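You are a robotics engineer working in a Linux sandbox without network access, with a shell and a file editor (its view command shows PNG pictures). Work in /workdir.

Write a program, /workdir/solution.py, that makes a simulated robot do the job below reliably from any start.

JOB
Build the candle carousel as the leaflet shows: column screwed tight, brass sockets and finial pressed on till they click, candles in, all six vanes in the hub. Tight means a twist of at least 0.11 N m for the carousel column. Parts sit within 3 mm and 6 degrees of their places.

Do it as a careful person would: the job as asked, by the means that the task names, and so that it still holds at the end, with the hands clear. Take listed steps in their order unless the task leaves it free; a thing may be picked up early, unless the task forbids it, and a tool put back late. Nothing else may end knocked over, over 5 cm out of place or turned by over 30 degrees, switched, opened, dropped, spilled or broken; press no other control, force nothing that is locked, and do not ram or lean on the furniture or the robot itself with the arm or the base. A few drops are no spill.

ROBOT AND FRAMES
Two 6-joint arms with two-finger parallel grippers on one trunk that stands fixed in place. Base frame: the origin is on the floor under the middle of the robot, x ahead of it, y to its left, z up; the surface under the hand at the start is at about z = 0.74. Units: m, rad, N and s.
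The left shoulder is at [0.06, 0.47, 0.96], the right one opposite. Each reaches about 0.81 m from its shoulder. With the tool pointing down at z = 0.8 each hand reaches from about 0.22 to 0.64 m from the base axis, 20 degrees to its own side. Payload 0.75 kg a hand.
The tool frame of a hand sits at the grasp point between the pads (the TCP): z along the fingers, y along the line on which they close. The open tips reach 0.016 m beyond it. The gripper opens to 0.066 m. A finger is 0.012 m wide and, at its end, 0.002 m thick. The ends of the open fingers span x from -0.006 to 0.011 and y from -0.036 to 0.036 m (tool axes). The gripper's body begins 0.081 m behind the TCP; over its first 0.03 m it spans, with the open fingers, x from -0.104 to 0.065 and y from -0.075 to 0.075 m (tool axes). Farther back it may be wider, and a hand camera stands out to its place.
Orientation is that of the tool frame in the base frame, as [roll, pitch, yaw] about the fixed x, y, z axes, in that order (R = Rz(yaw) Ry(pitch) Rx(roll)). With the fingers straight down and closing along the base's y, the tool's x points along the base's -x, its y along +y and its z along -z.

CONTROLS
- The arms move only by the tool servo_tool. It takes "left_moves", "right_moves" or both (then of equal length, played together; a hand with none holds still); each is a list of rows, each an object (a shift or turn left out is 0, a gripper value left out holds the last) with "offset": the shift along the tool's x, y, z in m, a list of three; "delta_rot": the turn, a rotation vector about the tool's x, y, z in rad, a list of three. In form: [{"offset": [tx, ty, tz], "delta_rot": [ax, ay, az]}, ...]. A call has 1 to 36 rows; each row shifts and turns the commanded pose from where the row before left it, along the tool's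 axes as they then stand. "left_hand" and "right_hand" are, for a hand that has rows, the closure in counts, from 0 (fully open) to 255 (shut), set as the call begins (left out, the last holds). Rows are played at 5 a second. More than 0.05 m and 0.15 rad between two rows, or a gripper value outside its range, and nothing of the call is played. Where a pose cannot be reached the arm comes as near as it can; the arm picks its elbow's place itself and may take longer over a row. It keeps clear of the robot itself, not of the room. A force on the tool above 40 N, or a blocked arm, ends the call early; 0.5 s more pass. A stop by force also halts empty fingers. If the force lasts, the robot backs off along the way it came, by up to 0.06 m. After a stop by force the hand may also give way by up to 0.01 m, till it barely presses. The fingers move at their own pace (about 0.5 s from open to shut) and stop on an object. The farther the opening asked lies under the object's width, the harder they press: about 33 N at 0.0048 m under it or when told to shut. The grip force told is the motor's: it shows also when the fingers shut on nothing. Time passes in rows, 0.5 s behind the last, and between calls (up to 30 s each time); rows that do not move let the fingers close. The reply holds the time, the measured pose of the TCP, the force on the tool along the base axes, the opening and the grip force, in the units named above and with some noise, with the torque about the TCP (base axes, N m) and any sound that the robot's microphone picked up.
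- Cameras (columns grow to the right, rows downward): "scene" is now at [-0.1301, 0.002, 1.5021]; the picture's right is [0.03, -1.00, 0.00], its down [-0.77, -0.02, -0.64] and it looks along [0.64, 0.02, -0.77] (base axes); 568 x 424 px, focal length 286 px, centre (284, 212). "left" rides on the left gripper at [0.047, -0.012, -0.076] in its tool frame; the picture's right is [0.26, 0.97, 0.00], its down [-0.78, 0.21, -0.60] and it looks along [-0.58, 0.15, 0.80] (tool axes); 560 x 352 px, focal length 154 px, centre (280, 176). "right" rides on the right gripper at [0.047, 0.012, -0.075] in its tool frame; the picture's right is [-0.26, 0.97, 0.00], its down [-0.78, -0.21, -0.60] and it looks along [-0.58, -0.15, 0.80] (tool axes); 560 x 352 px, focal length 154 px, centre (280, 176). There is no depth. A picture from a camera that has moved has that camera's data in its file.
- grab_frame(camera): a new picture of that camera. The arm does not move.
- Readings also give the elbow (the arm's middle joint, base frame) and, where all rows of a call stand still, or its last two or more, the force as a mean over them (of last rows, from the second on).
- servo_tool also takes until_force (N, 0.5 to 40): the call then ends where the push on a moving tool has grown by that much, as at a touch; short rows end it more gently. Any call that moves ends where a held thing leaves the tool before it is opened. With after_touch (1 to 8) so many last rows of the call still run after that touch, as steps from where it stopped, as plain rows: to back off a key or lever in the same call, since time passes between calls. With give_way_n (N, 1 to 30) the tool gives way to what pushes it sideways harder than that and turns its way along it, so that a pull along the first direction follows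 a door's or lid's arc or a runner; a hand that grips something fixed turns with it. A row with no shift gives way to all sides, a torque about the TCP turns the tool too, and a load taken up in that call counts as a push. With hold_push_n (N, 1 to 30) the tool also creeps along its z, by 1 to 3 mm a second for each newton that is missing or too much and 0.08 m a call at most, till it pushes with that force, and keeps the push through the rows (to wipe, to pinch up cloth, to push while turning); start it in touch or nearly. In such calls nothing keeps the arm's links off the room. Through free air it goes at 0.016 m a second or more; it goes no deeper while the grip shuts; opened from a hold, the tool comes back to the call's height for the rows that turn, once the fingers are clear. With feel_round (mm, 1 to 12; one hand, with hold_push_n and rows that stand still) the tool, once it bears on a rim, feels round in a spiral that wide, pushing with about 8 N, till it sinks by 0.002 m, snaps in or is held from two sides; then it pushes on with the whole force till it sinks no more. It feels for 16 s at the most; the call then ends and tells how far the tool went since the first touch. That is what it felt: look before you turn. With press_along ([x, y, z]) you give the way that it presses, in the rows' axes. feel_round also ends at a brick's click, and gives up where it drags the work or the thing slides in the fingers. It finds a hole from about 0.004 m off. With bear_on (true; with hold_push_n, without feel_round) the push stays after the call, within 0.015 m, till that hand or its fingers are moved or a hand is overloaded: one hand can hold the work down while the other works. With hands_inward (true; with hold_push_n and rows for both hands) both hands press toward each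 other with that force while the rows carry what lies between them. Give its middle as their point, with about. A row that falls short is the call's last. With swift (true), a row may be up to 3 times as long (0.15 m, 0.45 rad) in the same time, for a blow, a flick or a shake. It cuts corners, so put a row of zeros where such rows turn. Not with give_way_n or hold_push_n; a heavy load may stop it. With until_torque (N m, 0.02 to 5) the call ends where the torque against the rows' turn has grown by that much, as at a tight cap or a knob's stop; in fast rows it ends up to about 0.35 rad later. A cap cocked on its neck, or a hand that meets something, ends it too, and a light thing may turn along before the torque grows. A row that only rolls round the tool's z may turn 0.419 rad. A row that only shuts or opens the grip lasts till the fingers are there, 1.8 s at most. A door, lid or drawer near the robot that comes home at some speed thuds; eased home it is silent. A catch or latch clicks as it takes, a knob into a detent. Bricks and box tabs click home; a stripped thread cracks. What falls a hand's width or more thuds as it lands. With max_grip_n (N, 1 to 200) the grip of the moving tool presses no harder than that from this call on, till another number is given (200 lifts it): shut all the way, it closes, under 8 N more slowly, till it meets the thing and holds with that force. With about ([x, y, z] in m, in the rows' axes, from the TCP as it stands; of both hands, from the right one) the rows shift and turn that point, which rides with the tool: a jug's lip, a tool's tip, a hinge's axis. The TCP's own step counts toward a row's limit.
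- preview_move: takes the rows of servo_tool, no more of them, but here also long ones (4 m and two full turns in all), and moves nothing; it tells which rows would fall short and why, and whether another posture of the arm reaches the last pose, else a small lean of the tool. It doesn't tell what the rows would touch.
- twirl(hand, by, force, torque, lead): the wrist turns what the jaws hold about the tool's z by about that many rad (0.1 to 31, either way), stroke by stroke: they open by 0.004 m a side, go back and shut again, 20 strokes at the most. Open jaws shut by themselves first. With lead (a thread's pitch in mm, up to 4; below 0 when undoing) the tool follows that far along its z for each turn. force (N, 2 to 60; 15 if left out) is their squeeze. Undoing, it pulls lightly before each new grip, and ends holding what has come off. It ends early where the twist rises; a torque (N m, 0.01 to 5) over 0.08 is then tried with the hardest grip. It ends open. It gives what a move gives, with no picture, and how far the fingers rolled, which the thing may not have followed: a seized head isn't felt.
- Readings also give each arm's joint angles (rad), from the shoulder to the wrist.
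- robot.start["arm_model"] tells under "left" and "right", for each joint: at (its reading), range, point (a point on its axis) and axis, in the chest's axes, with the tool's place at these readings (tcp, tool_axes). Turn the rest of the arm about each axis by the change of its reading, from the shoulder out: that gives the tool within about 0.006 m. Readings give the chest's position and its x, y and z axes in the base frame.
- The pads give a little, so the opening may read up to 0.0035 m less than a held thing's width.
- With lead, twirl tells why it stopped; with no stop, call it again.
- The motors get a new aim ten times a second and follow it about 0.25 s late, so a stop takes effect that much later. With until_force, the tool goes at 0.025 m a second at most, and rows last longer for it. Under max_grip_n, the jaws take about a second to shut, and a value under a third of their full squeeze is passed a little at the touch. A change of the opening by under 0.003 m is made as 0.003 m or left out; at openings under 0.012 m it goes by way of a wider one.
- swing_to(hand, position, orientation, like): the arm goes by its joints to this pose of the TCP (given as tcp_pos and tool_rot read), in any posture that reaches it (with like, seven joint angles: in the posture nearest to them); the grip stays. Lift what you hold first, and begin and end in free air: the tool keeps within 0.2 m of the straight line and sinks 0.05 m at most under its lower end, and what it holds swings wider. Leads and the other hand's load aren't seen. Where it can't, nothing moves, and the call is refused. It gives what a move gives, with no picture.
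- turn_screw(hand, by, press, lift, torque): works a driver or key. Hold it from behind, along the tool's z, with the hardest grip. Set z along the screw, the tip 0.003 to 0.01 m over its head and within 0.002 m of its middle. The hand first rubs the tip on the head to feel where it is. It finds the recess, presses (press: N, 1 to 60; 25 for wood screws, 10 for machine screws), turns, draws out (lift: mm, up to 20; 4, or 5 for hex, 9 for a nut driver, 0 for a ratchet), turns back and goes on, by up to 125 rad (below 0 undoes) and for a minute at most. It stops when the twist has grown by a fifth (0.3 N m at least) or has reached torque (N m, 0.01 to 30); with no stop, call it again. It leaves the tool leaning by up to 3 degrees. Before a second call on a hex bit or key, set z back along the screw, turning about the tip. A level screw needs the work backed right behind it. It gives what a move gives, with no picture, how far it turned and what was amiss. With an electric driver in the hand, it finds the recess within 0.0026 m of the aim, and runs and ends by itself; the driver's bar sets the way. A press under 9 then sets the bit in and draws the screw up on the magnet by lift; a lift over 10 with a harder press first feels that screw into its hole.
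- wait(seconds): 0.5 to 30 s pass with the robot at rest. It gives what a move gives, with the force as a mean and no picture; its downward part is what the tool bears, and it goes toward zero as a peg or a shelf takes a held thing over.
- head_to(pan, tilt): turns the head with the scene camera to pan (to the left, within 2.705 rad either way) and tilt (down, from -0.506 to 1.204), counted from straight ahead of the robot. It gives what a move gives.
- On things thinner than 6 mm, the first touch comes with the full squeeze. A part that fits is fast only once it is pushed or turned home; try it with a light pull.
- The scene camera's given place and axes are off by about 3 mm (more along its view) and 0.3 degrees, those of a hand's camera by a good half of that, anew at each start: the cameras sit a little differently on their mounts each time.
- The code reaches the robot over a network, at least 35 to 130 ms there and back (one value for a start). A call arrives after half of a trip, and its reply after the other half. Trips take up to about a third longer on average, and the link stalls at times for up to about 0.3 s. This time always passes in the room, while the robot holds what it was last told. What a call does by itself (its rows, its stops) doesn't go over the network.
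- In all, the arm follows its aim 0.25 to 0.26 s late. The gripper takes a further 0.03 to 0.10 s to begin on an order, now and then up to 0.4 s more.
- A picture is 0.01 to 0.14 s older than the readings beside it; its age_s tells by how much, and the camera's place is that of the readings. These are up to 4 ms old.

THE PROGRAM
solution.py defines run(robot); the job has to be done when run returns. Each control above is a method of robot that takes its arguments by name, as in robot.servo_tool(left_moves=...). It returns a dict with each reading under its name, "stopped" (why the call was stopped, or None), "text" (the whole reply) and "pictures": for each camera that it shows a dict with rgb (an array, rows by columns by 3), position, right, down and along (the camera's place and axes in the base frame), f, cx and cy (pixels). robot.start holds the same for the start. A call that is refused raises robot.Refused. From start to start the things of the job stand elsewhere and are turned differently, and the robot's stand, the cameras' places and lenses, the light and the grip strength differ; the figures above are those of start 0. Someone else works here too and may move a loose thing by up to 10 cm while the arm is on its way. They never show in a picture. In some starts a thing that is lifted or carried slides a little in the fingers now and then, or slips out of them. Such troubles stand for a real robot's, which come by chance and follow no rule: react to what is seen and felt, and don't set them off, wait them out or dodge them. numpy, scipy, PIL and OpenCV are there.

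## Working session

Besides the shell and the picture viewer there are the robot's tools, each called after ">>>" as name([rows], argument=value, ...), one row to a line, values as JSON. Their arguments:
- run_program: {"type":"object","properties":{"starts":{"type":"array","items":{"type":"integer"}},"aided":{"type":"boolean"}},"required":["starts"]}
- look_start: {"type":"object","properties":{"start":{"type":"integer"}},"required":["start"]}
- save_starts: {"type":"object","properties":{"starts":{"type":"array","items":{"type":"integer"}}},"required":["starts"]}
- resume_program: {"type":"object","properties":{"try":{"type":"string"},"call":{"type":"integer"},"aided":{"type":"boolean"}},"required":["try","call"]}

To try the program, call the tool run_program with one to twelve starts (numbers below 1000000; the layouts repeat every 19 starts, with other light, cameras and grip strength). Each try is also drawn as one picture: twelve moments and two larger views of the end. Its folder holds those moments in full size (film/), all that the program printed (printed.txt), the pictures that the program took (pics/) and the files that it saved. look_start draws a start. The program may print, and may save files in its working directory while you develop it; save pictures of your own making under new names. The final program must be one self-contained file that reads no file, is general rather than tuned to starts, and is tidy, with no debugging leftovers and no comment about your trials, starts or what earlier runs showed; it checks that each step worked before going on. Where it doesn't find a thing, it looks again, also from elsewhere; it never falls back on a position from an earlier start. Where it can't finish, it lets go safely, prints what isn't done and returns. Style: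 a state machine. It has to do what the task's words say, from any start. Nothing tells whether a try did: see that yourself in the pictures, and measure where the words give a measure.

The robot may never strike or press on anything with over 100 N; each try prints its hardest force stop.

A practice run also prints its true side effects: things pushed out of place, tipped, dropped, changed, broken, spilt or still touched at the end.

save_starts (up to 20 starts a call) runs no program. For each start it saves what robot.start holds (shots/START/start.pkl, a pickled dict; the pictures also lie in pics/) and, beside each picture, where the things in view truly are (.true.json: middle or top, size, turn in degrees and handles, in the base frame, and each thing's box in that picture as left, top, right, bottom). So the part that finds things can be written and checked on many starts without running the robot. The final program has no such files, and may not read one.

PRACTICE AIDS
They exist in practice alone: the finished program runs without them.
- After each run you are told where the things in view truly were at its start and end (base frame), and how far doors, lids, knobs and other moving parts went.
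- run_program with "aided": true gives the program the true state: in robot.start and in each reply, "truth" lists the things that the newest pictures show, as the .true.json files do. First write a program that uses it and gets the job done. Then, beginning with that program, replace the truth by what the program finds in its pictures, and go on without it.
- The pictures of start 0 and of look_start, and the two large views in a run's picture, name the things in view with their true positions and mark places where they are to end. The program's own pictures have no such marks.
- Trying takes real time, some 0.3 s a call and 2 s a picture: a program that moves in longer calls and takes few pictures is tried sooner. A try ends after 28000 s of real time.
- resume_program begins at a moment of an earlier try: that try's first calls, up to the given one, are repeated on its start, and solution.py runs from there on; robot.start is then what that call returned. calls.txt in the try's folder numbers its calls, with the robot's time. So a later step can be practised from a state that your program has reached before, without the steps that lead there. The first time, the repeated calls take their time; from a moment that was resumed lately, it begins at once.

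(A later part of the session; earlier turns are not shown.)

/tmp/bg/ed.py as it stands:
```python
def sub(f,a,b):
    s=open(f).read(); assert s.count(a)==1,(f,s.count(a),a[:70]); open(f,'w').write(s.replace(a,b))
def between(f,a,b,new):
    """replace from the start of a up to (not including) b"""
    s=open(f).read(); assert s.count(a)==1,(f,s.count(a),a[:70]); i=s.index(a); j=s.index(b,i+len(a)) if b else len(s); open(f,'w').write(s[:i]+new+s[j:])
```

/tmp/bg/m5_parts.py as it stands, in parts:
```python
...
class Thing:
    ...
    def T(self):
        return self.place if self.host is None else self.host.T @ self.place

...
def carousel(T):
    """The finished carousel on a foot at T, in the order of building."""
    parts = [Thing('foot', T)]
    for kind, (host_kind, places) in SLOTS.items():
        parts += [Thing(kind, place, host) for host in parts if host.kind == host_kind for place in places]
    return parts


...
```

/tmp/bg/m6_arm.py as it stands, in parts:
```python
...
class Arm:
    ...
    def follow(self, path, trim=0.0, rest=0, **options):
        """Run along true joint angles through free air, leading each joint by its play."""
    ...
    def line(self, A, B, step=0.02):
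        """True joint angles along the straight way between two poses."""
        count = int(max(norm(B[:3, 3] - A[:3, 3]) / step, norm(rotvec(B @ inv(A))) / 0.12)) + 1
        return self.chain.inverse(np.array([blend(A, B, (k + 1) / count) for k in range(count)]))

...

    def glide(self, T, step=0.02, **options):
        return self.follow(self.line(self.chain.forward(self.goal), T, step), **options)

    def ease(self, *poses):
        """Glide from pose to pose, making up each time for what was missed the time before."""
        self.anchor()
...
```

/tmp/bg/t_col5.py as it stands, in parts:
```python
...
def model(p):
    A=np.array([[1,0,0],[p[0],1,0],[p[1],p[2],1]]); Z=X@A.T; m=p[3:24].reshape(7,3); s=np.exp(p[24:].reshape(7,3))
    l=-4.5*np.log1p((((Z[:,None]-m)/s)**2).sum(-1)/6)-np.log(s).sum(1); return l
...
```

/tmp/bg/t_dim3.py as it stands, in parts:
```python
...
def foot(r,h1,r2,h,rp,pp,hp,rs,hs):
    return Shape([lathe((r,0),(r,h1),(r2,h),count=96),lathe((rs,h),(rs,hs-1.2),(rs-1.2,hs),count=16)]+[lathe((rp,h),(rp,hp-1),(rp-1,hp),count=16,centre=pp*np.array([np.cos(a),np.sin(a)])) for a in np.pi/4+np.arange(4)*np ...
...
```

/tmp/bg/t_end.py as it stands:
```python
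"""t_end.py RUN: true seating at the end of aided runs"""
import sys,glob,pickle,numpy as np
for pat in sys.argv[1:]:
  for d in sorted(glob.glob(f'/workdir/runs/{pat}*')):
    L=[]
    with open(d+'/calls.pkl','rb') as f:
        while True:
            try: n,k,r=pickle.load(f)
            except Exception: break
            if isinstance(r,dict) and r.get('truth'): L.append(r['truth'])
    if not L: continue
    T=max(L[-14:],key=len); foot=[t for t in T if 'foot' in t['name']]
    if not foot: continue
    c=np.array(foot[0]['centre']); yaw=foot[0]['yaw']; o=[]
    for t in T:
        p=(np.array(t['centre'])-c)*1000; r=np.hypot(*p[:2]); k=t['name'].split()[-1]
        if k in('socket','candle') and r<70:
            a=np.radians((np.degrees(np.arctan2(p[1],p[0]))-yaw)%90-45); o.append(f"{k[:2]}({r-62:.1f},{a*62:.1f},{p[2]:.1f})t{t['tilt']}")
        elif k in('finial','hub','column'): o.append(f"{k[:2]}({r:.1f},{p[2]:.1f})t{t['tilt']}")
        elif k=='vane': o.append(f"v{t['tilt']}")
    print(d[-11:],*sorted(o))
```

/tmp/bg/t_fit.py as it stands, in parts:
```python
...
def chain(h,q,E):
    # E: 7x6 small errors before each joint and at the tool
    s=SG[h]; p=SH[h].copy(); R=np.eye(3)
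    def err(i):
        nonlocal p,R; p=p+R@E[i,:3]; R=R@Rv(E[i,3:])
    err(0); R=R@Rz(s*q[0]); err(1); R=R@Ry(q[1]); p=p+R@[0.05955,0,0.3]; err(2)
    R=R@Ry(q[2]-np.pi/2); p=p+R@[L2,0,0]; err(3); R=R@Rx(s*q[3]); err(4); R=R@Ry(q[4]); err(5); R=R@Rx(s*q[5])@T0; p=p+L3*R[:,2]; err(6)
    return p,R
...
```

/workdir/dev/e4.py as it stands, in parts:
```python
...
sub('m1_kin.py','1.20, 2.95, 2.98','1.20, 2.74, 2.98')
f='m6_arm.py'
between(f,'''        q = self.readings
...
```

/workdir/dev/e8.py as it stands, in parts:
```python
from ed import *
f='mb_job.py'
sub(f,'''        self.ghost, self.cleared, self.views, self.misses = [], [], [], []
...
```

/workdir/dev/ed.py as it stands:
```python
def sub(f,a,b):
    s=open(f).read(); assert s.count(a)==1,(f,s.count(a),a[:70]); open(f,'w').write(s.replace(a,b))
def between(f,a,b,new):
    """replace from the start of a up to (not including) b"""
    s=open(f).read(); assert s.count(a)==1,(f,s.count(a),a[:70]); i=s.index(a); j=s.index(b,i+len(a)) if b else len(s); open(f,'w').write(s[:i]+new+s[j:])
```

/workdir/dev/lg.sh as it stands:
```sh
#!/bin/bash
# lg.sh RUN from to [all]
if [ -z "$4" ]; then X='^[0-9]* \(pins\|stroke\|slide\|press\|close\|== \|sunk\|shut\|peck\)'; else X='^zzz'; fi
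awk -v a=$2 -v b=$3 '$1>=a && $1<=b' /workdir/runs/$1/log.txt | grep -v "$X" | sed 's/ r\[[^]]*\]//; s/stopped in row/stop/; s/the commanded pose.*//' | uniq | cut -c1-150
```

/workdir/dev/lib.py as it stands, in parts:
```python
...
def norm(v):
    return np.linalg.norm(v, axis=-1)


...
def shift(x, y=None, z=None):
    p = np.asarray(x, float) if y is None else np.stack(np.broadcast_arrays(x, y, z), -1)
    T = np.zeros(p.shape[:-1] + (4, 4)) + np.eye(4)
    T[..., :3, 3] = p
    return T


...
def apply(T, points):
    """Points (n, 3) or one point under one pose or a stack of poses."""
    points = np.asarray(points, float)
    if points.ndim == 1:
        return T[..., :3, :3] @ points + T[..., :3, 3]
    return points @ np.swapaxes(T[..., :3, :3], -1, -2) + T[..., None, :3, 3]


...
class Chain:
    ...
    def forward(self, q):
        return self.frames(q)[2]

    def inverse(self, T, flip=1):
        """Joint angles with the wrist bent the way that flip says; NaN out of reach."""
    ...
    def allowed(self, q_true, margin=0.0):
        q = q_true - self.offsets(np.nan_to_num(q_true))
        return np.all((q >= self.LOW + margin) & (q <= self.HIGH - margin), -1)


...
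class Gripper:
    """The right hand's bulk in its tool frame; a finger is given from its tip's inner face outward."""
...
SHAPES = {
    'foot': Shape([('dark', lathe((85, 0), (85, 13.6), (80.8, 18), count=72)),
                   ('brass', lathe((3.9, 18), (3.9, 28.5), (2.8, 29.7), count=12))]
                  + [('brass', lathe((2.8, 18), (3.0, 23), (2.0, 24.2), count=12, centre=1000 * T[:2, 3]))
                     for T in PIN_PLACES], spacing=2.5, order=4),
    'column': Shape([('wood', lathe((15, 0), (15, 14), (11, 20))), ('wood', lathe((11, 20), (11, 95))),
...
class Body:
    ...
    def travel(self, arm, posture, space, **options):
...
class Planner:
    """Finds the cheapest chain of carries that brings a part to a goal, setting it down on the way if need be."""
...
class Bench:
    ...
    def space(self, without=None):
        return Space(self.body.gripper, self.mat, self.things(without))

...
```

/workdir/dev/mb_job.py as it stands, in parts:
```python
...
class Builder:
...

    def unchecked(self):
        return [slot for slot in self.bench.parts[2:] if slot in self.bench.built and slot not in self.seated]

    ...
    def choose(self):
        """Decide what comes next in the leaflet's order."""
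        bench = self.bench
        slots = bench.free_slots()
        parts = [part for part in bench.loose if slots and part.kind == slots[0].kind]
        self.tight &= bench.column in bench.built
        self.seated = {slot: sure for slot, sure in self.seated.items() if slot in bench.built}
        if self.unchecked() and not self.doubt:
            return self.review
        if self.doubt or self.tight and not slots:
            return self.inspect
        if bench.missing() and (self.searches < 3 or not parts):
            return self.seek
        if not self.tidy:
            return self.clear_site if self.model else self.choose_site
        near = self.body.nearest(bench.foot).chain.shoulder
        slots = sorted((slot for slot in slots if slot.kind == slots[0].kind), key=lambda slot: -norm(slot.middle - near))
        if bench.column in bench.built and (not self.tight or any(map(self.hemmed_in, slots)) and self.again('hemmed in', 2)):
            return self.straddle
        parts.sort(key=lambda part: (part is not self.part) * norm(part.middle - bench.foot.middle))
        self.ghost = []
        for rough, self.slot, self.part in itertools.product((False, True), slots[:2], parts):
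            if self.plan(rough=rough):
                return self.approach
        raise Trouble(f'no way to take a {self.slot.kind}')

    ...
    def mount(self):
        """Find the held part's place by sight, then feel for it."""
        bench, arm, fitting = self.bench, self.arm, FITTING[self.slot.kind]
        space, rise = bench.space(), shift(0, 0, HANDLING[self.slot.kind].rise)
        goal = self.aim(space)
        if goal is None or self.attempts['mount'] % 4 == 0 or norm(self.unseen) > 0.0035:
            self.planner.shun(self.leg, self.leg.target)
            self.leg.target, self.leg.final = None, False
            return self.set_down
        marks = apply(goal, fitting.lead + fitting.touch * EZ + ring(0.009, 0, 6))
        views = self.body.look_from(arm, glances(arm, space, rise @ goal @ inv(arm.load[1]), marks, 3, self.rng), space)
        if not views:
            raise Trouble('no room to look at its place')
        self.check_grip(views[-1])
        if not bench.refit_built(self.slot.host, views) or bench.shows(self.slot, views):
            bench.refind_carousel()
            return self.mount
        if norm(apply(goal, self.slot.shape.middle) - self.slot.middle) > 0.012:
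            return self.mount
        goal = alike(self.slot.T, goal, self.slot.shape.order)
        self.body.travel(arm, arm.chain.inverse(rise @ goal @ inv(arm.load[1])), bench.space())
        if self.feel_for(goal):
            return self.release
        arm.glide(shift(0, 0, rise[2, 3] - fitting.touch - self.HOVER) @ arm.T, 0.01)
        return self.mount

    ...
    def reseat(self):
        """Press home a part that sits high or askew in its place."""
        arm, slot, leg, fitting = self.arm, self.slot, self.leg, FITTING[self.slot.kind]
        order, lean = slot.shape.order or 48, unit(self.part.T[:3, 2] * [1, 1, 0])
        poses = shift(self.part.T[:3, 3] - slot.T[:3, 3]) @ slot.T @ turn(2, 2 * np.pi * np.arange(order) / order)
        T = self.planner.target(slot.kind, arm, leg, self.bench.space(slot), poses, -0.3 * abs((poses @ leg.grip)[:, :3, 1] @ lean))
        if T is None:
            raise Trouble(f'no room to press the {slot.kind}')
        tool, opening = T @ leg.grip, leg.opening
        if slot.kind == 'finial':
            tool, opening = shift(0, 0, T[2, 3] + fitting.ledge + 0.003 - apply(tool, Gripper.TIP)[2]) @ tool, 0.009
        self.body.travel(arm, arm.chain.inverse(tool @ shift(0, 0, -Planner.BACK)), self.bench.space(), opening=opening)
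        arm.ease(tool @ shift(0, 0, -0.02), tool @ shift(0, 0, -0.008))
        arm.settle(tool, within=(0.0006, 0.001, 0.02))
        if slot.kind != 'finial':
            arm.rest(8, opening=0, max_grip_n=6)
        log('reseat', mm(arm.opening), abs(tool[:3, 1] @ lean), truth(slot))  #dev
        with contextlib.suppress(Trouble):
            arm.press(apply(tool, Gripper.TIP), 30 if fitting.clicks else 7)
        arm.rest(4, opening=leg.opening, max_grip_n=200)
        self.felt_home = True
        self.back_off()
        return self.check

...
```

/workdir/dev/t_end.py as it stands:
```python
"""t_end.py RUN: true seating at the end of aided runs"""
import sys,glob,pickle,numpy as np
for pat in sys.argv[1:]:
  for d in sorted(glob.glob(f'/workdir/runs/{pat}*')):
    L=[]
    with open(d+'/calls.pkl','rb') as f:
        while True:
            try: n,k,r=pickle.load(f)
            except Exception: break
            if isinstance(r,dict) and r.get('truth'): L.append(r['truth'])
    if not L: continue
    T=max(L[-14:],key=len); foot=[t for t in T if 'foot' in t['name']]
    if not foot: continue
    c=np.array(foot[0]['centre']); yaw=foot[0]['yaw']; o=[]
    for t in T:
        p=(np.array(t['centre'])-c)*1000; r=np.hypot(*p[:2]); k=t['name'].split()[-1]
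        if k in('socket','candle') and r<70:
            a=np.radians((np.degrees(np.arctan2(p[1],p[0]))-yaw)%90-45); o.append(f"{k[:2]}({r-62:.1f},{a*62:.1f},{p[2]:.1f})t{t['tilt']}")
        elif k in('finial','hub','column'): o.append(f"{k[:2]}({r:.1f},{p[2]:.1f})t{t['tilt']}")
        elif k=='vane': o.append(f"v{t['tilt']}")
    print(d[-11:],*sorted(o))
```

```bash
cd /workdir/dev; cat ma_bench.py
```

```text
# ------------------------------------------------------ the things in view

FAMILIES = (('hub',), ('candle',), ('vane',), ('column',), ('socket', 'finial'))
UPRIGHT = (0.004, 0.004, 0.001, 0.003, 0.003, 0.1)


class Bench:
    """What is known of the things on the table, and the looking that keeps it so."""

    def __init__(self, body, rng):
        self.body, self.rng, self.palette = body, rng, Palette()
        self.mat, self.fixtures, self.loose = None, [], []
        self.parts = carousel(np.eye(4))
        self.foot, self.column, self.built, self.begun = *self.parts[:2], self.parts[:1], set()

    def things(self, without=None):
        return [thing for thing in self.fixtures + self.built + self.loose if thing is not without]

    def space(self, without=None):
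        return Space(self.body.gripper, self.mat, self.things(without))

    def around(self, thing, riders=()):
        """The shapes and poses of the other things near one."""
        return [(other.shape, other.T) for other in self.things(thing) if other not in riders
                and other.shape.depth_outside(apply(inv(other.T), thing.middle)) < thing.shape.radius + 0.1]

    def free_slots(self):
        return [part for part in self.parts if part not in self.built]

    def missing(self):
        """The kinds of the parts whose whereabouts are not known."""
        kinds = collections.Counter(part.kind for part in self.parts)
        kinds.subtract(thing.kind for thing in self.built + self.loose)
        return list(kinds.elements())

    def look_over(self, space, centre, half, count):
        """Pictures by both hands of a stretch of the table, given in the mat's frame."""
        low, high = np.maximum(centre - half, (-0.21, -0.48)), np.minimum(centre + half, (0.26, 0.58))
        spots = box(*(np.arange(a, b + 0.001, 0.03) for a, b in zip(low, high)), (0,))
        views = []
        for arm in sorted(self.body.arms.values(), key=lambda arm: arm is not self.body.busy):
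            own = spots[spots[:, 1] * arm.chain.side < 0.12]
            if len(own) > 0.3 * len(spots):
                postures = lookouts(arm, space, apply(self.mat.T, own), count, self.rng, self.mat.T[2, 3] + 0.12)
                views += self.body.look_from(arm, postures, space)
        return views

    def survey(self):
        """Find the mat, calibrate the arms on pictures of it, and find what stands and lies there."""
        body, level = self.body, TABLE_HEIGHT + MAT_THICKNESS
        scene = View('scene', body.robot.grab_frame(camera='scene')['pictures']['scene'])
        mat = self.mat = Thing('mat', self.find_mat(scene, level))
        pixels = np.stack(np.meshgrid(*map(np.arange, scene.near.shape[::-1])), -1)
        scene.near[apply(inv(mat.T), scene.on_level(pixels, TABLE_HEIGHT))[..., 0] < -0.23] = 0
        racks = Thing('racks', np.eye(4), mat)
        self.fixtures = [racks, Thing('other kit', np.eye(4), mat), Thing('trunk', np.eye(4))]
        likely = [Thing('leaflet', shift(0.16, y, -MAT_THICKNESS), mat) for y in (-0.15, 0.15)] \
            + [Thing('candle', T, mat) for T in RACK_PLACES['candle']]
        views = self.look_over(Space(body.gripper, mat, self.fixtures + likely), np.zeros(2), 1.0, 14)
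        body.rig.calibrate([scene] + views)
        mat.place = levelled(refine(mat.shape, mat.T, views, reach=(12, 9, 7, 5, 4, 3, 2), spread=(0.02, 0.05)).T, level)
        self.palette.balance([scene] + views, mat.T)
        self.find_foot(views)
        polish(body.rig, [scene] + views, [[mat, racks], [self.foot]])
        for arm in body.arms.values():
            arm.goal = arm.q
        guess = mat.T @ shift(0.23, 0, -MAT_THICKNESS)
        fit = find_level(self.palette, [scene] + views, SHAPES['leaflet'], guess, (0.1, 0.35), 0.3, self.rng)
        self.fixtures.append(Thing('leaflet', fit.T))
        self.search(views, np.zeros(2), 1.0)

    def find_mat(self, scene, level):
        """The mat's pose. Its colour is taken from one stretch ahead of the robot after another."""
        fits = []
        for x, y in ((0.44, 0.0), (0.52, 0.1), (0.48, -0.12)):
            T = shift(x, y, level)
            for reach in ((0.15, 0.3), (0.06, 0.15)):
                self.palette.balance([scene], T)
                T = find_level(self.palette, [scene], SHAPES['mat'], T, reach, 0.15, self.rng).T
            fits.append(self.fit_mat(T, [scene], (3, 2, 1.5)))
        return max(fits, key=lambda fit: fit.score).T

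    @staticmethod
    def fit_mat(T, views, reach):
        return refine(SHAPES['mat'], T, views, (), [(SHAPES['racks'], np.eye(4))], reach, (0.02, 0.02, 1e-4, 1e-4, 1e-4, 0.05))

    def find_foot(self, views):
        fit = find_level(self.palette, views, self.foot.shape, self.mat.T, (0.2, 0.35), 0, self.rng)
        T = turn_to_pins(self.palette, views, fit.T)
        self.foot.place = levelled(alike(T, self.foot.T, 4), self.mat.T[2, 3])

    def fit_leaning(self, views):
        """The best fit for the bare foot as it would lie with one side on top of something."""
        sides = turn(2, np.arange(8) * np.pi / 4) @ shift(FOOT_RADIUS * EX)
        fit = max((refine(self.foot.shape, T, views, reach=(14, 10, 8, 6, 4, 3, 2, 1.5), spread=(0.02, 0.15))
                   for T in self.foot.T @ sides @ turn(1, 0.12) @ inv(sides)), key=lambda fit: fit.score)
        return self.fit_built(self.foot, views, [turn_to_pins(self.palette, views, fit.T)])

    def searcher(self, views, centre, half, without=None):
        low, high = np.maximum(centre - half, (-0.24, -0.6)), np.minimum(centre + half, (0.29, 0.58))
        corners = apply(self.mat.T, box(*zip(low, high), (-0.009, 0.051)))
        return Search(self.palette, views, self.mat, self.things(without), corners.min(0), corners.max(0), self.rng)

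    def search(self, views, centre, half):
        """Look for the missing parts within a stretch of the table."""
        search = self.searcher(views, centre, half)
        for family in FAMILIES:
            kinds = [kind for kind in self.missing() if kind in family]
            if kinds:
                seeds = [(kinds[0], self.mat.T @ T) for T in RACK_PLACES.get(kinds[0], ())]
                fits = search.find(kinds, seeds)
                for fit in fits:
                    self.enter(Thing(fit.kind, fit.T))
                log('found', [(fit.kind, round(fit.worth, 2)) for fit in fits], 'of', len(kinds))  #dev

    def enter(self, thing):
        """List a part that has been found: as built if it stands in a slot, else as loose."""
        slot = next((slot for slot in self.parts if slot.kind == thing.kind and norm(slot.middle - thing.middle) < 0.007
                     and angle_between(slot.T[:3, 2], thing.T[:3, 2]) < 0.3), None)
        if slot is None:
            self.loose.append(thing)
        while slot and slot not in self.built:
            self.built.append(slot)
            slot = slot.host

    def seek(self, place, half, count):
        """Take new pictures around a place, and look in them for the missing parts."""
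        centre = apply(inv(self.mat.T), place)[:2]
        views = self.look_over(self.space(), centre, half, count)
        self.refit_mat(views)
        self.search(views, centre, half + 0.05)

    def refit_mat(self, views):
        """Follow the mat, with all that lies on it, if it has been shifted."""
        fit = self.fit_mat(self.mat.T, views, (16, 12, 9, 6, 4, 3, 2, 1.5))
        if fit.score < 0.45:
            far = find_level(self.palette, views, self.mat.shape, self.mat.T, (0.08, 0.08), 0.15, self.rng)
            fit = max(fit, self.fit_mat(far.T, views, (9, 6, 4, 3, 2, 1.5)), key=lambda other: other.score + 0.04 * (other is fit))
        log('mat', round(fit.score, 2), round(fit.seen), change(self.mat.T, fit.T, self.foot.shape))  #dev
        T = levelled(fit.T, self.mat.T[2, 3])
        if fit.score > 0.33 and norm(apply(T, self.mat.shape.corners) - apply(self.mat.T, self.mat.shape.corners)).max() > 0.004:
            for thing in self.loose + [self.foot]:
                if np.all(abs(apply(inv(self.mat.T), thing.middle)[:2]) < MAT_HALF):
                    thing.place = T @ inv(self.mat.T) @ thing.T
            self.mat.place = T

    def refit(self, thing, views):
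        """Bring a loose part's pose up to date from close pictures; false if they do not show it there."""
        if thing is self.foot:
            return self.refit_built(thing, views)
        if heights(self.mat.T, apply(thing.T, thing.shape.corners)).min() > FOOT_HEIGHT + 0.005:
            return self.fit_built(thing, views).score > 0.3
        search = self.searcher(views, apply(inv(self.mat.T), thing.middle)[:2], thing.shape.radius + 0.035, thing)
        fits = [search.fit(thing.kind, thing.T[None], ())]
        if fits[0].worth < 1.3 or thing.shape.radius < 0.03:
            fits += [search.fit(thing.kind, search.guesses(thing.shape, cells, [1000, 700, 500, 500]))
                     for cells in itertools.islice(search.leads(thing.shape), 1)]
        fit = max(fits[:1] + list(filter(search.apart, fits[1:])), key=lambda fit: fit.worth + 0.02 * (fit is fits[0]))
        log('refit', thing.kind, [round(f.worth, 2) for f in fits], change(thing.T, fit.T, thing.shape))  #dev
        note('refit', views, [(thing.shape, fit.T)])  #dev
        if fit.worth < credible(thing.shape):
            return False
        thing.place = alike(fit.T, thing.T, thing.shape.order)
        return True

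    def fit_built(self, part, views, guesses=None):
        """The best fit for a part of the carousel from some guesses; by default, from where it should be."""
        sockets = [other for other in self.built if other.host is part and other.kind == 'socket']
        others, riders = self.around(part, sockets), [(socket.shape, socket.place) for socket in sockets]
        return max((refine(part.shape, T, views, others, riders, (5, 4, 3, 2, 1.5, 1.2), UPRIGHT)
                    for T in ([part.T] if guesses is None else guesses)), key=lambda fit: fit.score * min(fit.seen, 60))

    def shows(self, slot, views):
        """Whether pictures show a part in a slot. Where they leave doubt, what was thought before holds."""
        fit = self.fit_built(slot, views)
        log('audit', slot.kind, slot in self.built, round(fit.score, 2), round(fit.seen), change(slot.T, fit.T, slot.shape), truth(slot))  #dev
        if slot in self.built:
            return fit.score > 0.27 or fit.seen < 30
        return fit.score > 0.42 and fit.seen > 30 and norm(fit.T[:3, 3] - slot.T[:3, 3]) < 0.004

    def refit_built(self, part, views):
        """Bring the carousel's pose up to date from close pictures of one of its parts.
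        False if they do not show the part, or if it may have turned from one slot to the next."""
        if angle_between(self.foot.T[:3, 2], EZ) < 0.03:
            self.foot.place = levelled(self.foot.T, self.mat.T[2, 3])
        guesses = part.T @ turn(2, {'hub': np.linspace(-0.45, 0.45, 7), 'foot': [0, -0.1, 0.1]}.get(part.kind, [0]))
        fit = self.fit_built(part, views, guesses)
        if fit.score < 0.5:
            fit = self.fit_built(part, views, [fit.T, *np.vstack(shift(ring(0.006, 0, 6))[:, None] @ guesses)])
        log('built', part.kind, round(fit.score, 2), round(fit.seen), change(part.T, fit.T, part.shape), truth(Thing(part.kind, fit.T)))  #dev
        note('built', views, [(part.shape, fit.T)])  #dev
        if fit.score < 0.35 or fit.seen < 15:
            return False
        spin = spin_toward(part.T, fit.T) if part.shape.order else 0.0
        self.foot.place = shift(fit.T[:3, 3] - part.T[:3, 3]) @ self.foot.T
        part.place = part.place @ turn(2, spin)
        return abs(spin) < 0.3 or not any(other.host is part for other in self.built)

    def follow_spin(self, hub, view):
        """Bring the hub's turn up to date from one close picture."""
        fit = self.fit_built(hub, [view], hub.T @ turn(2, [0, -0.1, 0.1]))
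        log('spin', round(fit.score, 2), round(fit.seen), change(hub.T, fit.T, hub.shape), truth(Thing('hub', fit.T)))  #dev
        if fit.score > 0.4 and fit.seen > 20:
            hub.place = hub.place @ turn(2, spin_toward(hub.T, fit.T))

    def align(self, slot, views):
        """Turn the hub so that slots like this one line up with a vane that is seen on it."""
        host = slot.host
        axis = [(part.shape, part.T) for part in self.built if part.kind in ('column', 'hub')]
        fit = max((refine(slot.shape, T, views, axis, reach=(6, 4, 2.5, 1.5), spread=UPRIGHT)
                   for T in host.T @ turn(2, np.arange(48) * np.pi / 24) @ slot.place), key=lambda fit: fit.score * min(fit.seen, 60))
        seen, due = (np.arctan2(*apply(inv(host.T) @ T, slot.shape.middle)[1::-1]) for T in (fit.T, slot.T))
        log('align', slot.kind, round(fit.score, 2), round(fit.seen), deg(wrap(seen - due, 2 * np.pi / host.shape.order)))  #dev
        if fit.score > 0.38:
            host.place = host.place @ turn(2, wrap(seen - due, 2 * np.pi / host.shape.order))

    def refind_carousel(self):
        """Look for the carousel anew, with the turn of its foot and its hub, and see what is on it."""
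        space, centre = self.space(), self.foot.middle
        arm = self.body.busy or self.body.nearest(self.foot)
        targets = np.vstack([centre + ring(0.1, 0, 8)] + [part.middle for part in self.built])
        self.audit(self.body.look_from(arm, lookouts(arm, space, targets, 6, self.rng, centre[2] + 0.1, 0.028), space))

    def audit(self, views):
        self.refit_mat(views)
        before = self.foot.T
        self.find_foot(views)
        fit = self.fit_built(self.foot, views, [before, *self.foot.T @ turn(2, np.linspace(-0.27, 0.27, 7))])
        self.foot.place = levelled(fit.T, self.mat.T[2, 3])
        if fit.score < 0.5 and self.built == [self.foot]:
            leaning = self.fit_leaning(views)
            log('leaning', round(leaning.score, 2), change(fit.T, leaning.T, self.foot.shape))  #dev
            if leaning.score > fit.score + 0.08:
                self.foot.place = leaning.T
        log('built', 'foot', round(fit.score, 2), round(fit.seen), change(before, fit.T, self.foot.shape), truth(self.foot))  #dev
        self.begun |= {part.kind for part in self.built + self.free_slots()[:1]}
        slots = [slot for slot in self.parts[1:] if slot.kind in self.begun]
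        for slot in {slot.kind: slot for slot in slots}.values():
            if slot.kind == 'hub':
                self.refit_built(slot, views)
            elif slot.kind == 'vane':
                self.align(slot, views)
        there = [self.foot]
        for slot in reversed(slots):
            if slot in there or self.shows(slot, views):
                there += [slot, slot.host]
        self.built = [part for part in self.parts if part in there]
        note('audit', views, [(part.shape, part.T) for part in self.built])  #dev
```

```bash
cd /workdir/dev; python3 t_end.py 054; ./lg.sh 054_start91 436 456 all | cut -c1-200; grep -n "check socket" ../runs/054_start94/log.txt ../runs/054_start90/log.txt | cut -c1-200; python3 -c "
from lib import *
print({k:(v.corners.min(0).round(4),v.corners.max(0).round(4)) for k,v in SHAPES.items() if k in('finial','candle','socket')}, Gripper.TIP)"
```

```text
054_start84 ca(-0.2,-1.0,53.0)t0 ca(-0.2,-1.0,53.0)t0 ca(0.3,-0.2,53.0)t0 ca(0.3,-0.2,53.0)t0 co(0.0,94.0)t0 hu(0.0,153.0)t0 so(-0.6,0.4,16.0)t0 so(-1.1,-0.5,15.0)t0 so(0.3,-0.2,15.0)t0 v2 v2 v2 v2 v2 v2
054_start85 ca(-0.5,-0.0,53.0)t0 ca(-0.5,-0.0,53.0)t0 ca(-0.5,-0.0,53.0)t0 ca(0.4,-0.4,53.0)t0 co(0.0,94.0)t0 hu(1.0,153.0)t0 so(-0.5,-0.0,15.0)t0 so(-0.5,-0.0,15.0)t0 so(0.0,-1.3,15.0)t0 v2 v2 v2 v2 v2 v2
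054_start87 ca(-0.1,-0.1,53.0)t0 ca(-0.1,-0.1,53.0)t0 ca(0.8,0.4,53.0)t0 ca(0.8,0.4,53.0)t0 co(0.0,94.0)t0 hu(0.0,153.0)t0 so(-0.1,-0.1,15.0)t0 so(-0.1,-0.1,15.0)t0 so(-0.1,-0.1,15.0)t0 v2 v2 v2 v2 v2 v2
054_start88 ca(-0.5,0.4,53.0)t0 ca(-0.5,0.4,53.0)t0 ca(0.2,-0.3,53.0)t0 ca(0.2,-0.3,53.0)t0 co(0.0,94.0)t0 hu(0.0,153.0)t0 so(-0.5,0.4,15.0)t0 so(0.2,-0.3,16.0)t0 so(0.2,1.1,15.0)t0 v2 v2 v2 v2 v2 v2
054_start90 ca(-0.1,0.5,53.0)t0 ca(-0.7,-0.3,53.0)t0 ca(0.7,-0.1,53.0)t0 co(0.0,94.0)t0 hu(0.0,153.0)t0 so(-0.1,0.5,15.0)t0 so(-0.1,0.5,16.0)t0 so(0.1,-0.9,16.0)t0 so(0.7,-0.1,15.0)t0 v2 v2 v2 v2 v2 v2
054_start91 ca(-0.2,1.3,53.0)t0 ca(-0.7,-0.1,53.0)t0 ca(0.2,0.3,53.0)t0 ca(0.6,-0.6,53.0)t0 co(0.0,94.0)t0 hu(1.0,153.0)t0 so(-0.7,-0.1,16.0)t0 so(0.2,0.3,15.0)t0 so(0.6,-0.6,15.0)t0 v2 v2 v2 v2 v2 v3
054_start93 ca(-0.3,-0.0,53.0)t0 ca(-0.3,-0.0,53.0)t0 ca(0.2,0.9,53.0)t0 ca(0.6,-0.5,53.0)t0 co(0.0,94.0)t0 hu(0.0,153.0)t0 so(-0.3,-0.0,15.0)t0 so(0.2,0.9,16.0)t0 so(0.2,0.9,16.0)t0 v2 v2 v2 v2 v2 v2
054_start94 ca(-1.0,0.1,53.0)t0 ca(-1.0,0.1,53.0)t0 ca(0.0,0.1,53.0)t0 ca(0.0,0.1,53.0)t0 co(0.0,94.0)t0 hu(1.0,153.0)t0 so(0.0,0.1,15.0)t0 so(0.0,0.1,15.0)t0 so(0.0,0.1,15.0)t0 v2 v2 v2 v2 v2 v2
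442 refit socket [(1.4), (1.4)] d[0.4 0.7 -1.5]
442 plan socket 4.6 w19.7 L45@[154 -162]t0(0.8) L45@[-60 -172]t0(0.7) L0@[-60 -172]t0(0.0) L0(0.2)
442 == grasp socket 1312s
449 close 0.57 0.4 d[-0. -0.  0.2]
451 shut [-0.7 0.1 0.7] width 28.1 19.7
451 TROUBLE the fingers did not close on the socket as meant 
451 == recover socket 1331s
454 == choose socket 1337s
454 == inspect socket 1337s
../runs/054_start94/log.txt:120:401 == check socket 1180s
../runs/054_start94/log.txt:122:405 check socket 0.72 178 d[0.2 -0.1 -0.5] r[-0.4 -1. -0. ] snap TRUE d[218.5 -222.5 -26.4] tilt 9/0
../runs/054_start94/log.txt:160:474 == check socket 1358s
../runs/054_start94/log.txt:162:478 check socket 0.8 212 d[-0.  0. -0.1] r[0.2 0.2 -0. ] snap TRUE d[3.1 -3.2 2.1] tilt 0/0
../runs/054_start94/log.txt:202:549 == check socket 1528s
../runs/054_start94/log.txt:204:553 check socket 0.78 206 d[-0.2 -0.  0.1] r[-0.5 0.7 0. ] snap TRUE d[3.3 -2.3 1.6] tilt 0/0
../runs/054_start94/log.txt:243:633 == check socket 1719s
../runs/054_start94/log.txt:245:637 check socket 0.8 197 d[0.1 0.2 -0.4] r[0.1 -0.5 0. ] snap TRUE d[4.6 -2.9 1.9] tilt 0/0
../runs/054_start90/log.txt:132:397 == check socket 1133s
../runs/054_start90/log.txt:134:401 check socket 0.68 197 d[0.1 -0.4 -0.6] r[-1.9 -0.2 -0. ] snap TRUE d[-187.8  34.2 -26.5] tilt 58/0
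../runs/054_start90/log.txt:190:509 == check socket 1366s
../runs/054_start90/log.txt:192:513 check socket 0.74 218 d[0.1 0.1 0.3] r[-0.1 -0.3 0. ] snap TRUE d[0.3 3.5 0.5] tilt 0/0
../runs/054_start90/log.txt:216:556 == check socket 1471s
../runs/054_start90/log.txt:218:560 check socket 0.7 213 d[0. -0.1 0.3] r[-0.7 0.1 -0. ] snap TRUE d[0.7 3.8 0.8] tilt 0/0
../runs/054_start90/log.txt:243:600 == check socket 1579s
../runs/054_start90/log.txt:245:604 check socket 0.71 207 d[0. -0.1 -0.2] r[-0.4 -0.1 0. ] snap TRUE d[0.6 3.5 1.9] tilt 1/0
{'socket': (array([-0.015, -0.015,  0.   ]), array([0.015 , 0.015 , 0.0249])), 'candle': (array([-0.0065, -0.0065,  0.    ]), array([0.0065, 0.0065, 0.079 ])), 'finial': (array([-0.0076, -0.0076,  0.    ]), array([0.0076, 0.0076, 0.026 ]))} [0.003 0.    0.016]
```

```bash
cd /workdir/dev; python3 - <<'E'
from ed import *
sub('m6_arm.py','''    def glide(self, T, step=0.02, **options):
        return self.follow(self.line(self.chain.forward(self.goal), T, step), **options)
''','''    def glide(self, T, step=0.02, **options):
        """Go straight toward a pose, as far as the arm reaches."""
        path = self.line(self.chain.forward(self.goal), T, step)
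        return self.follow(path[:max(np.cumprod(self.chain.allowed(path)).sum(), 1)], **options)
''')
sub('mb_job.py','''        tool, opening = T @ leg.grip, leg.opening
        if slot.kind == 'finial':
            tool, opening = shift(0, 0, T[2, 3] + fitting.ledge + 0.003 - apply(tool, Gripper.TIP)[2]) @ tool, 0.009
        self.body.travel(arm, arm.chain.inverse(tool @ shift(0, 0, -Planner.BACK)), self.bench.space(), opening=opening)
''','''        tool, opening = T @ leg.grip, 0.009 if slot.kind == 'finial' else leg.opening
        self.body.travel(arm, arm.chain.inverse(tool @ shift(0, 0, -Planner.BACK)), self.bench.space(), opening=opening)
        if slot.kind == 'finial':
            tool = shift(0, 0, T[2, 3] + fitting.ledge + 0.003 - apply(tool, Gripper.TIP)[2]) @ tool
''')
sub('mb_job.py','''    def unchecked(self):
''','''    def astray(self):
        """Whether the foot has been moved off its site."""
        return self.sited and norm(self.bench.foot.middle - self.model[0].middle) > 0.025

    def resite(self):
        """Choose a site for the bare foot anew; with the column on it, build where it now stands."""
        self.sited, self.tidy, self.cleared = self.bench.column in self.bench.built, False, []
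        self.model = carousel(self.bench.foot.T) if self.sited else None
        return self.choose

    def unchecked(self):
''')
sub('mb_job.py','''        if not self.tidy:
            return self.clear_site if self.model else self.choose_site
''','''        if self.astray():
            return self.resite
        if not self.tidy:
            return self.clear_site if self.model else self.choose_site
''')
sub('mb_job.py','''        if goal is None or self.attempts['mount'] % 4 == 0 or norm(self.unseen) > 0.0035:
''','''        if goal is None or self.attempts['mount'] % 4 == 0 or norm(self.unseen) > 0.0035 or self.slot is bench.column and self.astray():
''')
E
./mk.sh; cat m5_parts.py | sed -n 60,112p; cat m4_world.py; cat t_sim.py | head -80
```

```text
        return self.place if self.host is None else self.host.T @ self.place

    @property
    def middle(self):
        return apply(self.T, self.shape.middle)


def carousel(T):
    """The finished carousel on a foot at T, in the order of building."""
    parts = [Thing('foot', T)]
    for kind, (host_kind, places) in SLOTS.items():
        parts += [Thing(kind, place, host) for host in parts if host.kind == host_kind for place in places]
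    return parts


def heights(mat, points):
    """How high points lie over the table, or over the mat at its pose."""
    local = apply(inv(mat), points)
    return local[..., 2] + MAT_THICKNESS * ((abs(local[..., 0]) > MAT_HALF[0]) | (abs(local[..., 1]) > MAT_HALF[1]))


class Space:
    """The room around the things, as they stand at one moment."""

    def __init__(self, gripper, mat, things):
        self.gripper, self.mat = gripper, mat.T
        points = [apply(mat.T, mat.shape.points)] + [apply(t.T, t.shape.skin) for t in things if t is not mat]
        points += [apply(hub.T, VANE_SWEEP) for hub in {t.host for t in things if t.kind == 'vane' and t.host}]
        self.points = np.vstack(points).astype(np.float32)
        self.tall = self.points[self.points[:, 2] > self.mat[2, 3] + 0.06]

    def part_gap(self, shape, T):
        near = self.points[norm(self.points - apply(T, shape.middle).astype(np.float32)) < shape.radius + 0.03]
        return shape.field(apply(inv(T), near)).min(initial=0.03)

    def gaps(self, chain, postures, opening, load=None):
        """The least clearance of the arm, and of a load (shape, pose in the tool), at each posture."""
        outline = np.vstack(self.gripper.fingers(opening))
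        for elbow, wrist, tool in zip(*chain.frames(postures)):
            local = (self.points - tool[:3, 3].astype(np.float32)) @ tool[:3, :3].astype(np.float32)
            local = local[(abs(local[:, 0] + 0.02) < 0.13) & (abs(local[:, 1]) < 0.11) & (abs(local[:, 2] + 0.1) < 0.16)]
            local[:, 1] *= chain.side
            hand = np.minimum(self.gripper.finger_gap(local, opening), self.gripper.body(local))
            link = wrist[:3, 3] - elbow[:3, 3]
            along = np.clip((self.tall - elbow[:3, 3]) @ link / (link @ link), 0, 1)
            gap = min((hand + 0.035 * np.minimum(local[:, 2], 0)).min(initial=0.03),
                      norm(self.tall - elbow[:3, 3] - along[:, None] * link).min(initial=1) - Gripper.FOREARM - 0.01,
                      heights(self.mat, apply(tool, outline)).min() + 0.002,
                      heights(self.mat, apply(tool, self.gripper.bulk)).min() - 0.004)
            if load is not None:
                shape, T = load[0], tool @ load[1]
                gap = min(gap, self.part_gap(shape, T), heights(self.mat, apply(T, shape.corners)).min())
            yield gap

# --------------------------------------------------------------- clearance

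def slabs(*layers):
    return np.vstack([box(xs, ys, (z,)) for z, xs, ys in layers])


class Gripper:
    """The right hand's bulk in its tool frame; a finger is given from its tip's inner face outward."""

    TIP = np.array([0.003, 0.0, 0.016])
    WIDEST = 0.066
    FINGER = slabs((16, (-2.5, 8.5), (0, 1.8)), (-50, (-25, 26), (7, 10)), (-33, (-16, 17), (28,)),
                   (-44, (-21, 17), (35,)), (-58, (-27, 17), (35,)), (-78, (-27, 20), (9, 31))) / 1000
    BODY = [p / 1000 for p in (
        box((-26, 24), (-77, 77), (-102, -77)),
        slabs((-70, (40, 58), (-6, 28)), (-82, (20, 66), (-6, 28)), (-100, (20, 62), (-6, 28))),
        slabs((-94, (-102, -92), (-25, 25)), (-120, (-113, -40), (-25, 25)), (-140, (-80, -40), (-25, 25))),
        box((-42, 20), (-27, 27), (-135, -86)), lathe((43, -135), (43, -225), count=12))]
    FOREARM = 0.04

    def __init__(self):
        self.finger, self.body = Field([self.FINGER], 0.001, 0.04), Field(self.BODY, 0.003, 0.04)
        self.finger_planes = planes_of(self.FINGER)
        self.bulk = np.vstack(self.BODY + [self.BODY[1] * [1, -1, 1]])

    def fingers(self, opening):
        return [(self.FINGER + [0, opening / 2, 0]) * [1, side, 1] for side in (-1, 1)]

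    def finger_gap(self, local, opening):
        return self.finger(np.stack([local[..., 0], abs(local[..., 1]) - opening / 2, local[..., 2]], -1))

    def finger_depths(self, view, seat):
        """For each pixel of a hand camera, the depth at which a finger hides what lies beyond."""
        height, width = view.rgb.shape[:2]
        pixels = np.stack(np.meshgrid(np.arange(0.5, width, 2), np.arange(0.5, height, 2)), -1)
        rays = np.dstack([(pixels - view.centre) / view.f, np.ones(pixels.shape[:2])]) @ seat[:3, :3].T
        depth = np.full(pixels.shape[:2], np.inf, np.float32)
        for side in (-1, 1):
            mirror = np.array([1, side, 1])
            enter, leave = ray_spans(self.finger_planes, seat[:3, 3] * mirror - [0, view.opening / 2, 0], rays * mirror)
            depth = np.where((enter < leave) & (leave > 0), np.minimum(depth, enter), depth)
        depth[-12:] = 0
        return cv2.resize(ndimage.minimum_filter(depth, 3).astype(np.float32), (width, height), interpolation=cv2.INTER_NEAREST)
"""t_sim.py first step count: offline planning on synthetic layouts with noise, drops and co-worker moves"""
from hooks import *
class R: n=0; Refused=KeyError
G.pics=False; G.f=open('/dev/null','w')
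LAY=pickle.load(open('data/layouts.pkl','rb'))
if not os.path.exists('data/pool.pkl'):
    pool=collections.defaultdict(list)
    for k,c in LAY.items():
        be=restore(c,R)[0].bench
        for t in be.loose: pool[t.kind].append(inv(be.mat.T)@t.T)
    pickle.dump(pool,open('data/pool.pkl','wb'))
POOL=pickle.load(open('data/pool.pkl','rb'))
racked=lambda kind,L: any(norm(L[:3,3]-T[:3,3])<.006 for T in RACK_PLACES.get(kind,[]))
def lay(be,p,down,xy,yaw,gap=.01):
    sh=p.shape; T=turn(2,yaw)@laid(down[None])[0]; T=be.mat.T@shift(*(xy-apply(T,sh.middle)[:2]),0)@T
    P=apply(T,sh.skin); T=shift(0,0,-heights(be.mat.T,P).min())@T; L=apply(inv(be.mat.T),P)
    pts=be.space(p).points; tree=cKDTree(pts[(pts[:,2]>be.mat.T[2,3]+.003)&(pts[:,2]<be.mat.T[2,3]+.06)|(abs(pts[:,2]-be.mat.T[2,3]+.005)<.004)&(heights(be.mat.T,pts)>.001)][:,:2])
    if tree.query(P[:,:2])[0].min()>gap and -.195<xy[0]<.215 and -.445<xy[1]<.49 and min(norm(apply(T,sh.middle)[:2]-[.06,s*.47]) for s in(-1,1))<.71:
        p.place=T; return True
def sim(seed):
    rng=np.random.default_rng(seed); B,_=restore(LAY[seed%19],R); G.robot=R; be=B.bench; M=inv(be.mat.T); o=[]; t0=time.time()
    B.planner.draw=seed*1000
    if seed>=1000:
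        free=[p for p in be.loose if not racked(p.kind,M@p.T)]; be.loose=[p for p in be.loose if p not in free]
        for p in sorted(free,key=lambda p:-p.shape.radius):
            pool=[L for L in POOL[p.kind] if not racked(p.kind,L)]
            while True:
                L=pool[rng.integers(len(pool))]; down=p.shape.rests[np.argmin(p.shape.rests@L[2,:3])]
                if lay(be,p,down,apply(L,p.shape.middle)[:2]+rng.uniform(-.02,.02,2),rng.uniform(0,6.3)): break
            be.loose.append(p)
    def tumble(p,xy,spread):
        tilts=np.round(np.degrees(np.arccos(-p.shape.rests[:,2]))); ok=[t for t in np.unique(tilts) if not (t in(0,180) and p.kind in('finial','candle','column') or p.kind=='vane' and t==90)]
        for k in range(300):
            down=p.shape.rests[rng.choice(np.flatnonzero(tilts==ok[rng.integers(len(ok))]))]
            if lay(be,p,down,xy+rng.normal(0,spread*(1+k/50),2),rng.uniform(0,6.3),.002): return
    st=B.choose; shove=rng.integers(50); ok=False; B.searches=9
    for n in range(400):
        B.attempts[st.__name__]+=1
        if B.attempts[st.__name__]>30 or time.time()-t0>400: break
        p,leg=B.part,B.leg
        if st==B.straddle and B.tight: be.foot.place=be.foot.T@turn(2,-.55); o.append('[TURN]'); st=B.choose
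        elif st==B.straddle: B.tight=True; be.foot.place=be.foot.T@turn(2,rng.uniform(0,1.57)); st=B.progress()
        elif st==B.inspect: ok=True; break
        elif st==B.approach:
            shove-=1
            if shove==0 and p is not be.foot and not racked(p.kind,M@p.T):
                down=p.shape.rests[np.argmin(p.shape.rests@p.T[2,:3])]; xy=apply(M,p.middle)[:2]
                for k in range(50):
                    a=rng.uniform(0,6.3)
                    if lay(be,p,down,xy+rng.uniform(.04,.1)*np.array([np.cos(a),np.sin(a)]),rng.uniform(0,6.3)): break
                o.append(f'[shoved {p.kind[:2]}]'); st=B.choose; continue
            o.append(f"{p.kind[:2]}{'~' if leg.rough else ''}{'^' if B.ghost else '' if leg.final or leg.rough else '>'}")
            target=None if leg.rough else leg.target@leg.tipping
            if leg.rough:
                target=B.planner.spot(p,B.slot.T,B.arm,leg,B.room_to_be())
                if target is None: target=p.T; o[-1]+='!'
            if rng.random()<.03 and p is not be.foot:
                f=rng.choice([0,rng.random(),1]); tumble(p,apply(M,(1-f)*p.middle+f*apply(target,p.shape.middle))[:2],.03)
                be.loose.remove(p); be.loose.append(Thing(p.kind,p.T)); o.append(f'[drop t{deg(angle_between(p.T[:3,2],EZ)):.0f}]'); st=B.choose
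            elif leg.final and p is not be.foot:
                be.loose.remove(p); be.built.append(B.slot); B.seated[B.slot]=True; st=B.progress()
                if p.kind=='hub': B.slot.place=alike(B.slot.place,inv(B.slot.host.T)@target,0)@turn(2,rng.normal(0,.03))
            else:
                p.place=turned(shift(*rng.normal(0,.0015,2),0)@target,[0,0,rng.normal(0,.02)],apply(target,p.shape.middle)); B.moved[p]+=1
                if p is not be.foot: be.loose.remove(p); be.loose.insert(0,p)
                B.sited|=p is be.foot; st=B.progress() if p is be.foot or B.ghost and not leg.rough else B.choose
        else:
            if st==B.choose_site and B.model: o.append('RESITE')
            try: st=st()
            except Trouble as e:
                o.append('NOWAY'); st=B.choose
                if o[-4:]==['NOWAY']*4: break
    p=B.part; end='' if ok else f" END {p.kind} @{mm(apply(M,p.middle)[:2]).round()} t{deg(angle_between(p.T[:3,2],EZ)):.0f} dfoot {1000*norm((p.middle-be.foot.middle)[:2]):.0f}"
    if not ok: dump(B,'choose',f'/tmp/fail_{seed}.pkl')
    print('ok  ' if ok else 'FAIL',seed,f'{time.time()-t0:.0f}s',len(o),' '.join(o if not ok or len(o)>38 else [x for x in o if x[0] in'[RN' or '!' in x]),end,flush=True)
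if __name__=='__main__':
    G.echo=len(sys.argv)==2
    for seed in ([int(sys.argv[1])] if G.echo else range(int(sys.argv[1]),10**6,int(sys.argv[2]))[:int(sys.argv[3])]): sim(seed)
```

```bash
cd /workdir/dev; free -m; nproc; cat /sys/fs/cgroup/memory.max 2>/dev/null; cat rec.py; cat sol.sh; cat build.sh; df -h /workdir | tail -1; du -sh ../runs; for s in 3 12; do timeout 250 python3 t_sim.py $s 100 1 & done; wait
```

```text
               total        used        free      shared  buff/cache   available
Mem:            3984         402        2735          13        1136        3581
Swap:              0           0           0
2

import pickle, time, os, sys
np.set_printoptions(suppress=True, precision=4, linewidth=190)
class Recorder:
    """dev only: counts and logs calls"""
    def __init__(s, robot, n=0):
        s.robot, s.start, s.n, s.Refused = robot, robot.start, n, robot.Refused
        s.f = open('calls.pkl', 'ab'); s.last = robot.start; s.truth = None
        if not n: pickle.dump(('start', {}, robot.start), s.f)
    def __getattr__(s, name):
        def call(**k):
            s.n += 1
            try: r = getattr(s.robot, name)(**k)
            except s.Refused as e:
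                print('REFUSED', s.n, name, e); pickle.dump((name, k, e.args), s.f); raise
            if r.get('truth'): s.truth = r['truth']
            light = dict(r); light['pictures'] = {c: {**p, 'rgb': cv2.imencode('.png', np.ascontiguousarray(p['rgb']), [cv2.IMWRITE_PNG_COMPRESSION, 1])[1]} for c, p in r.get('pictures', {}).items()}
            pickle.dump((name, k, light), s.f); s.f.flush()
            if 'left_tcp_pos' in r:
                s.last = r
                extra = [l for l in r['text'].split('\n') if l and not l.startswith(('left', 'right', 'chest', 'head', 't:', 'stops so'))]
                if extra: print(f'   [{s.n} {name} t={r["t"]}]', ' | '.join(extra))
            return r
        return call
def mm(v): return np.round(np.asarray(v) * 1000, 1)
def deg(v): return np.round(np.degrees(v), 1)
#!/bin/bash
# sol.sh [checkpoint|-] [max troubles] [stop expr]: installs a dev solution with a frozen copy of the library
cd /workdir/dev; ./mk.sh; python3 -c "import lib" || exit 1
P=None; [ -n "$1" ] && [ "$1" != "-" ] && P="'$1'"
cat > /workdir/solution.py <<EOT
import sys; sys.path.insert(0,'/workdir/dev')
from hooks import *
count=[0]; G.skip=[$SKIP]
def stop(B,name):
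    count[0]+=name in('recover','seek')
    return count[0]>${2:-3} or (${3:-False})
def run(robot): start(robot,$P,stop)
EOT
#!/bin/bash
# builds the self-contained program as /workdir/dev/final.py
cd /workdir/dev; ./mk.sh; grep -v '#dev$' lib.py > final.py; python3 -c "import final" && python3 -m pyflakes final.py 2>/dev/null; wc final.py; grep -nE "\b(log|note|checkpoint|truth|mm|deg)\(" final.py | grep -v "self.note\|def note"
/dev/vda        252G   34G   48G  42% /
31G	../runs
ok   3 24s 29  
ok   12 40s 33  
```

```bash
cd /workdir/dev; python3 - <<'E'
from ed import *
sub('t_sim.py',"""            shove-=1
""","""            shove-=1
            if os.environ.get('FOOT') and B.sited and B.tidy and '[FOOT]' not in o and len(be.built)==1+seed%2*(seed//2%6):
                for k in range(50):
                    a=rng.uniform(0,6.3); T=shift(*rng.uniform(.04,.1)*np.array([np.cos(a),np.sin(a)]),0)@be.foot.T
                    P=np.vstack([apply(t.T,t.shape.skin) for t in be.fixtures+be.loose])
                    if norm((P-T[:3,3])[:,:2]).min()>FOOT_RADIUS+.005 and np.all(abs(apply(M,T[:3,3])[:2])<MAT_HALF-.05): be.foot.place=T; o.append('[FOOT]'); o.append(f"[{len(be.built)} {min(norm((T[:3,3]-a.chain.shoulder)[:2]) for a in B.body.arms.values()):.3f}]"); break
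                else: o.append('[FOOT]')
                st=B.choose; continue
""")
E
(FOOT=1 timeout 500 python3 t_sim.py 20 2 6 > /tmp/a.txt 2>&1 &  FOOT=1 timeout 500 python3 t_sim.py 21 2 12 > /tmp/b.txt 2>&1; wait); cat /tmp/a.txt /tmp/b.txt | cut -c1-330
```

```text
ok   20 180s 35 [FOOT] [1 0.441] [drop t90] 
ok   22 31s 31 [FOOT] [1 0.512] 
ok   24 36s 33 [FOOT] [1 0.515] [shoved va] 
ok   26 40s 34 [FOOT] [1 0.486] 
ok   28 34s 37 [FOOT] [1 0.521] [TURN] [drop t180] [shoved fi] 
ok   30 19s 31 [FOOT] [1 0.486] [TURN] 
ok   21 57s 42 hu^ so^ fo co> co so so so [FOOT] [5 0.483] [TURN] so> so ca ca ca ca hu va> va va [drop t30] va va> va [drop t37] va va> va va> va va~ va> [drop t168] va> va> [drop t86] va> va> va fi> fi 
ok   23 65s 37 [shoved fi] [FOOT] [6 0.544] [TURN] [TURN] 
ok   25 38s 38 [drop t109] [FOOT] [1 0.393] [drop t86] [drop t90] 
ok   27 37s 35 [FOOT] [2 0.468] [drop t57] 
ok   29 156s 31 [drop t0] [FOOT] [3 0.511] [TURN] 
```

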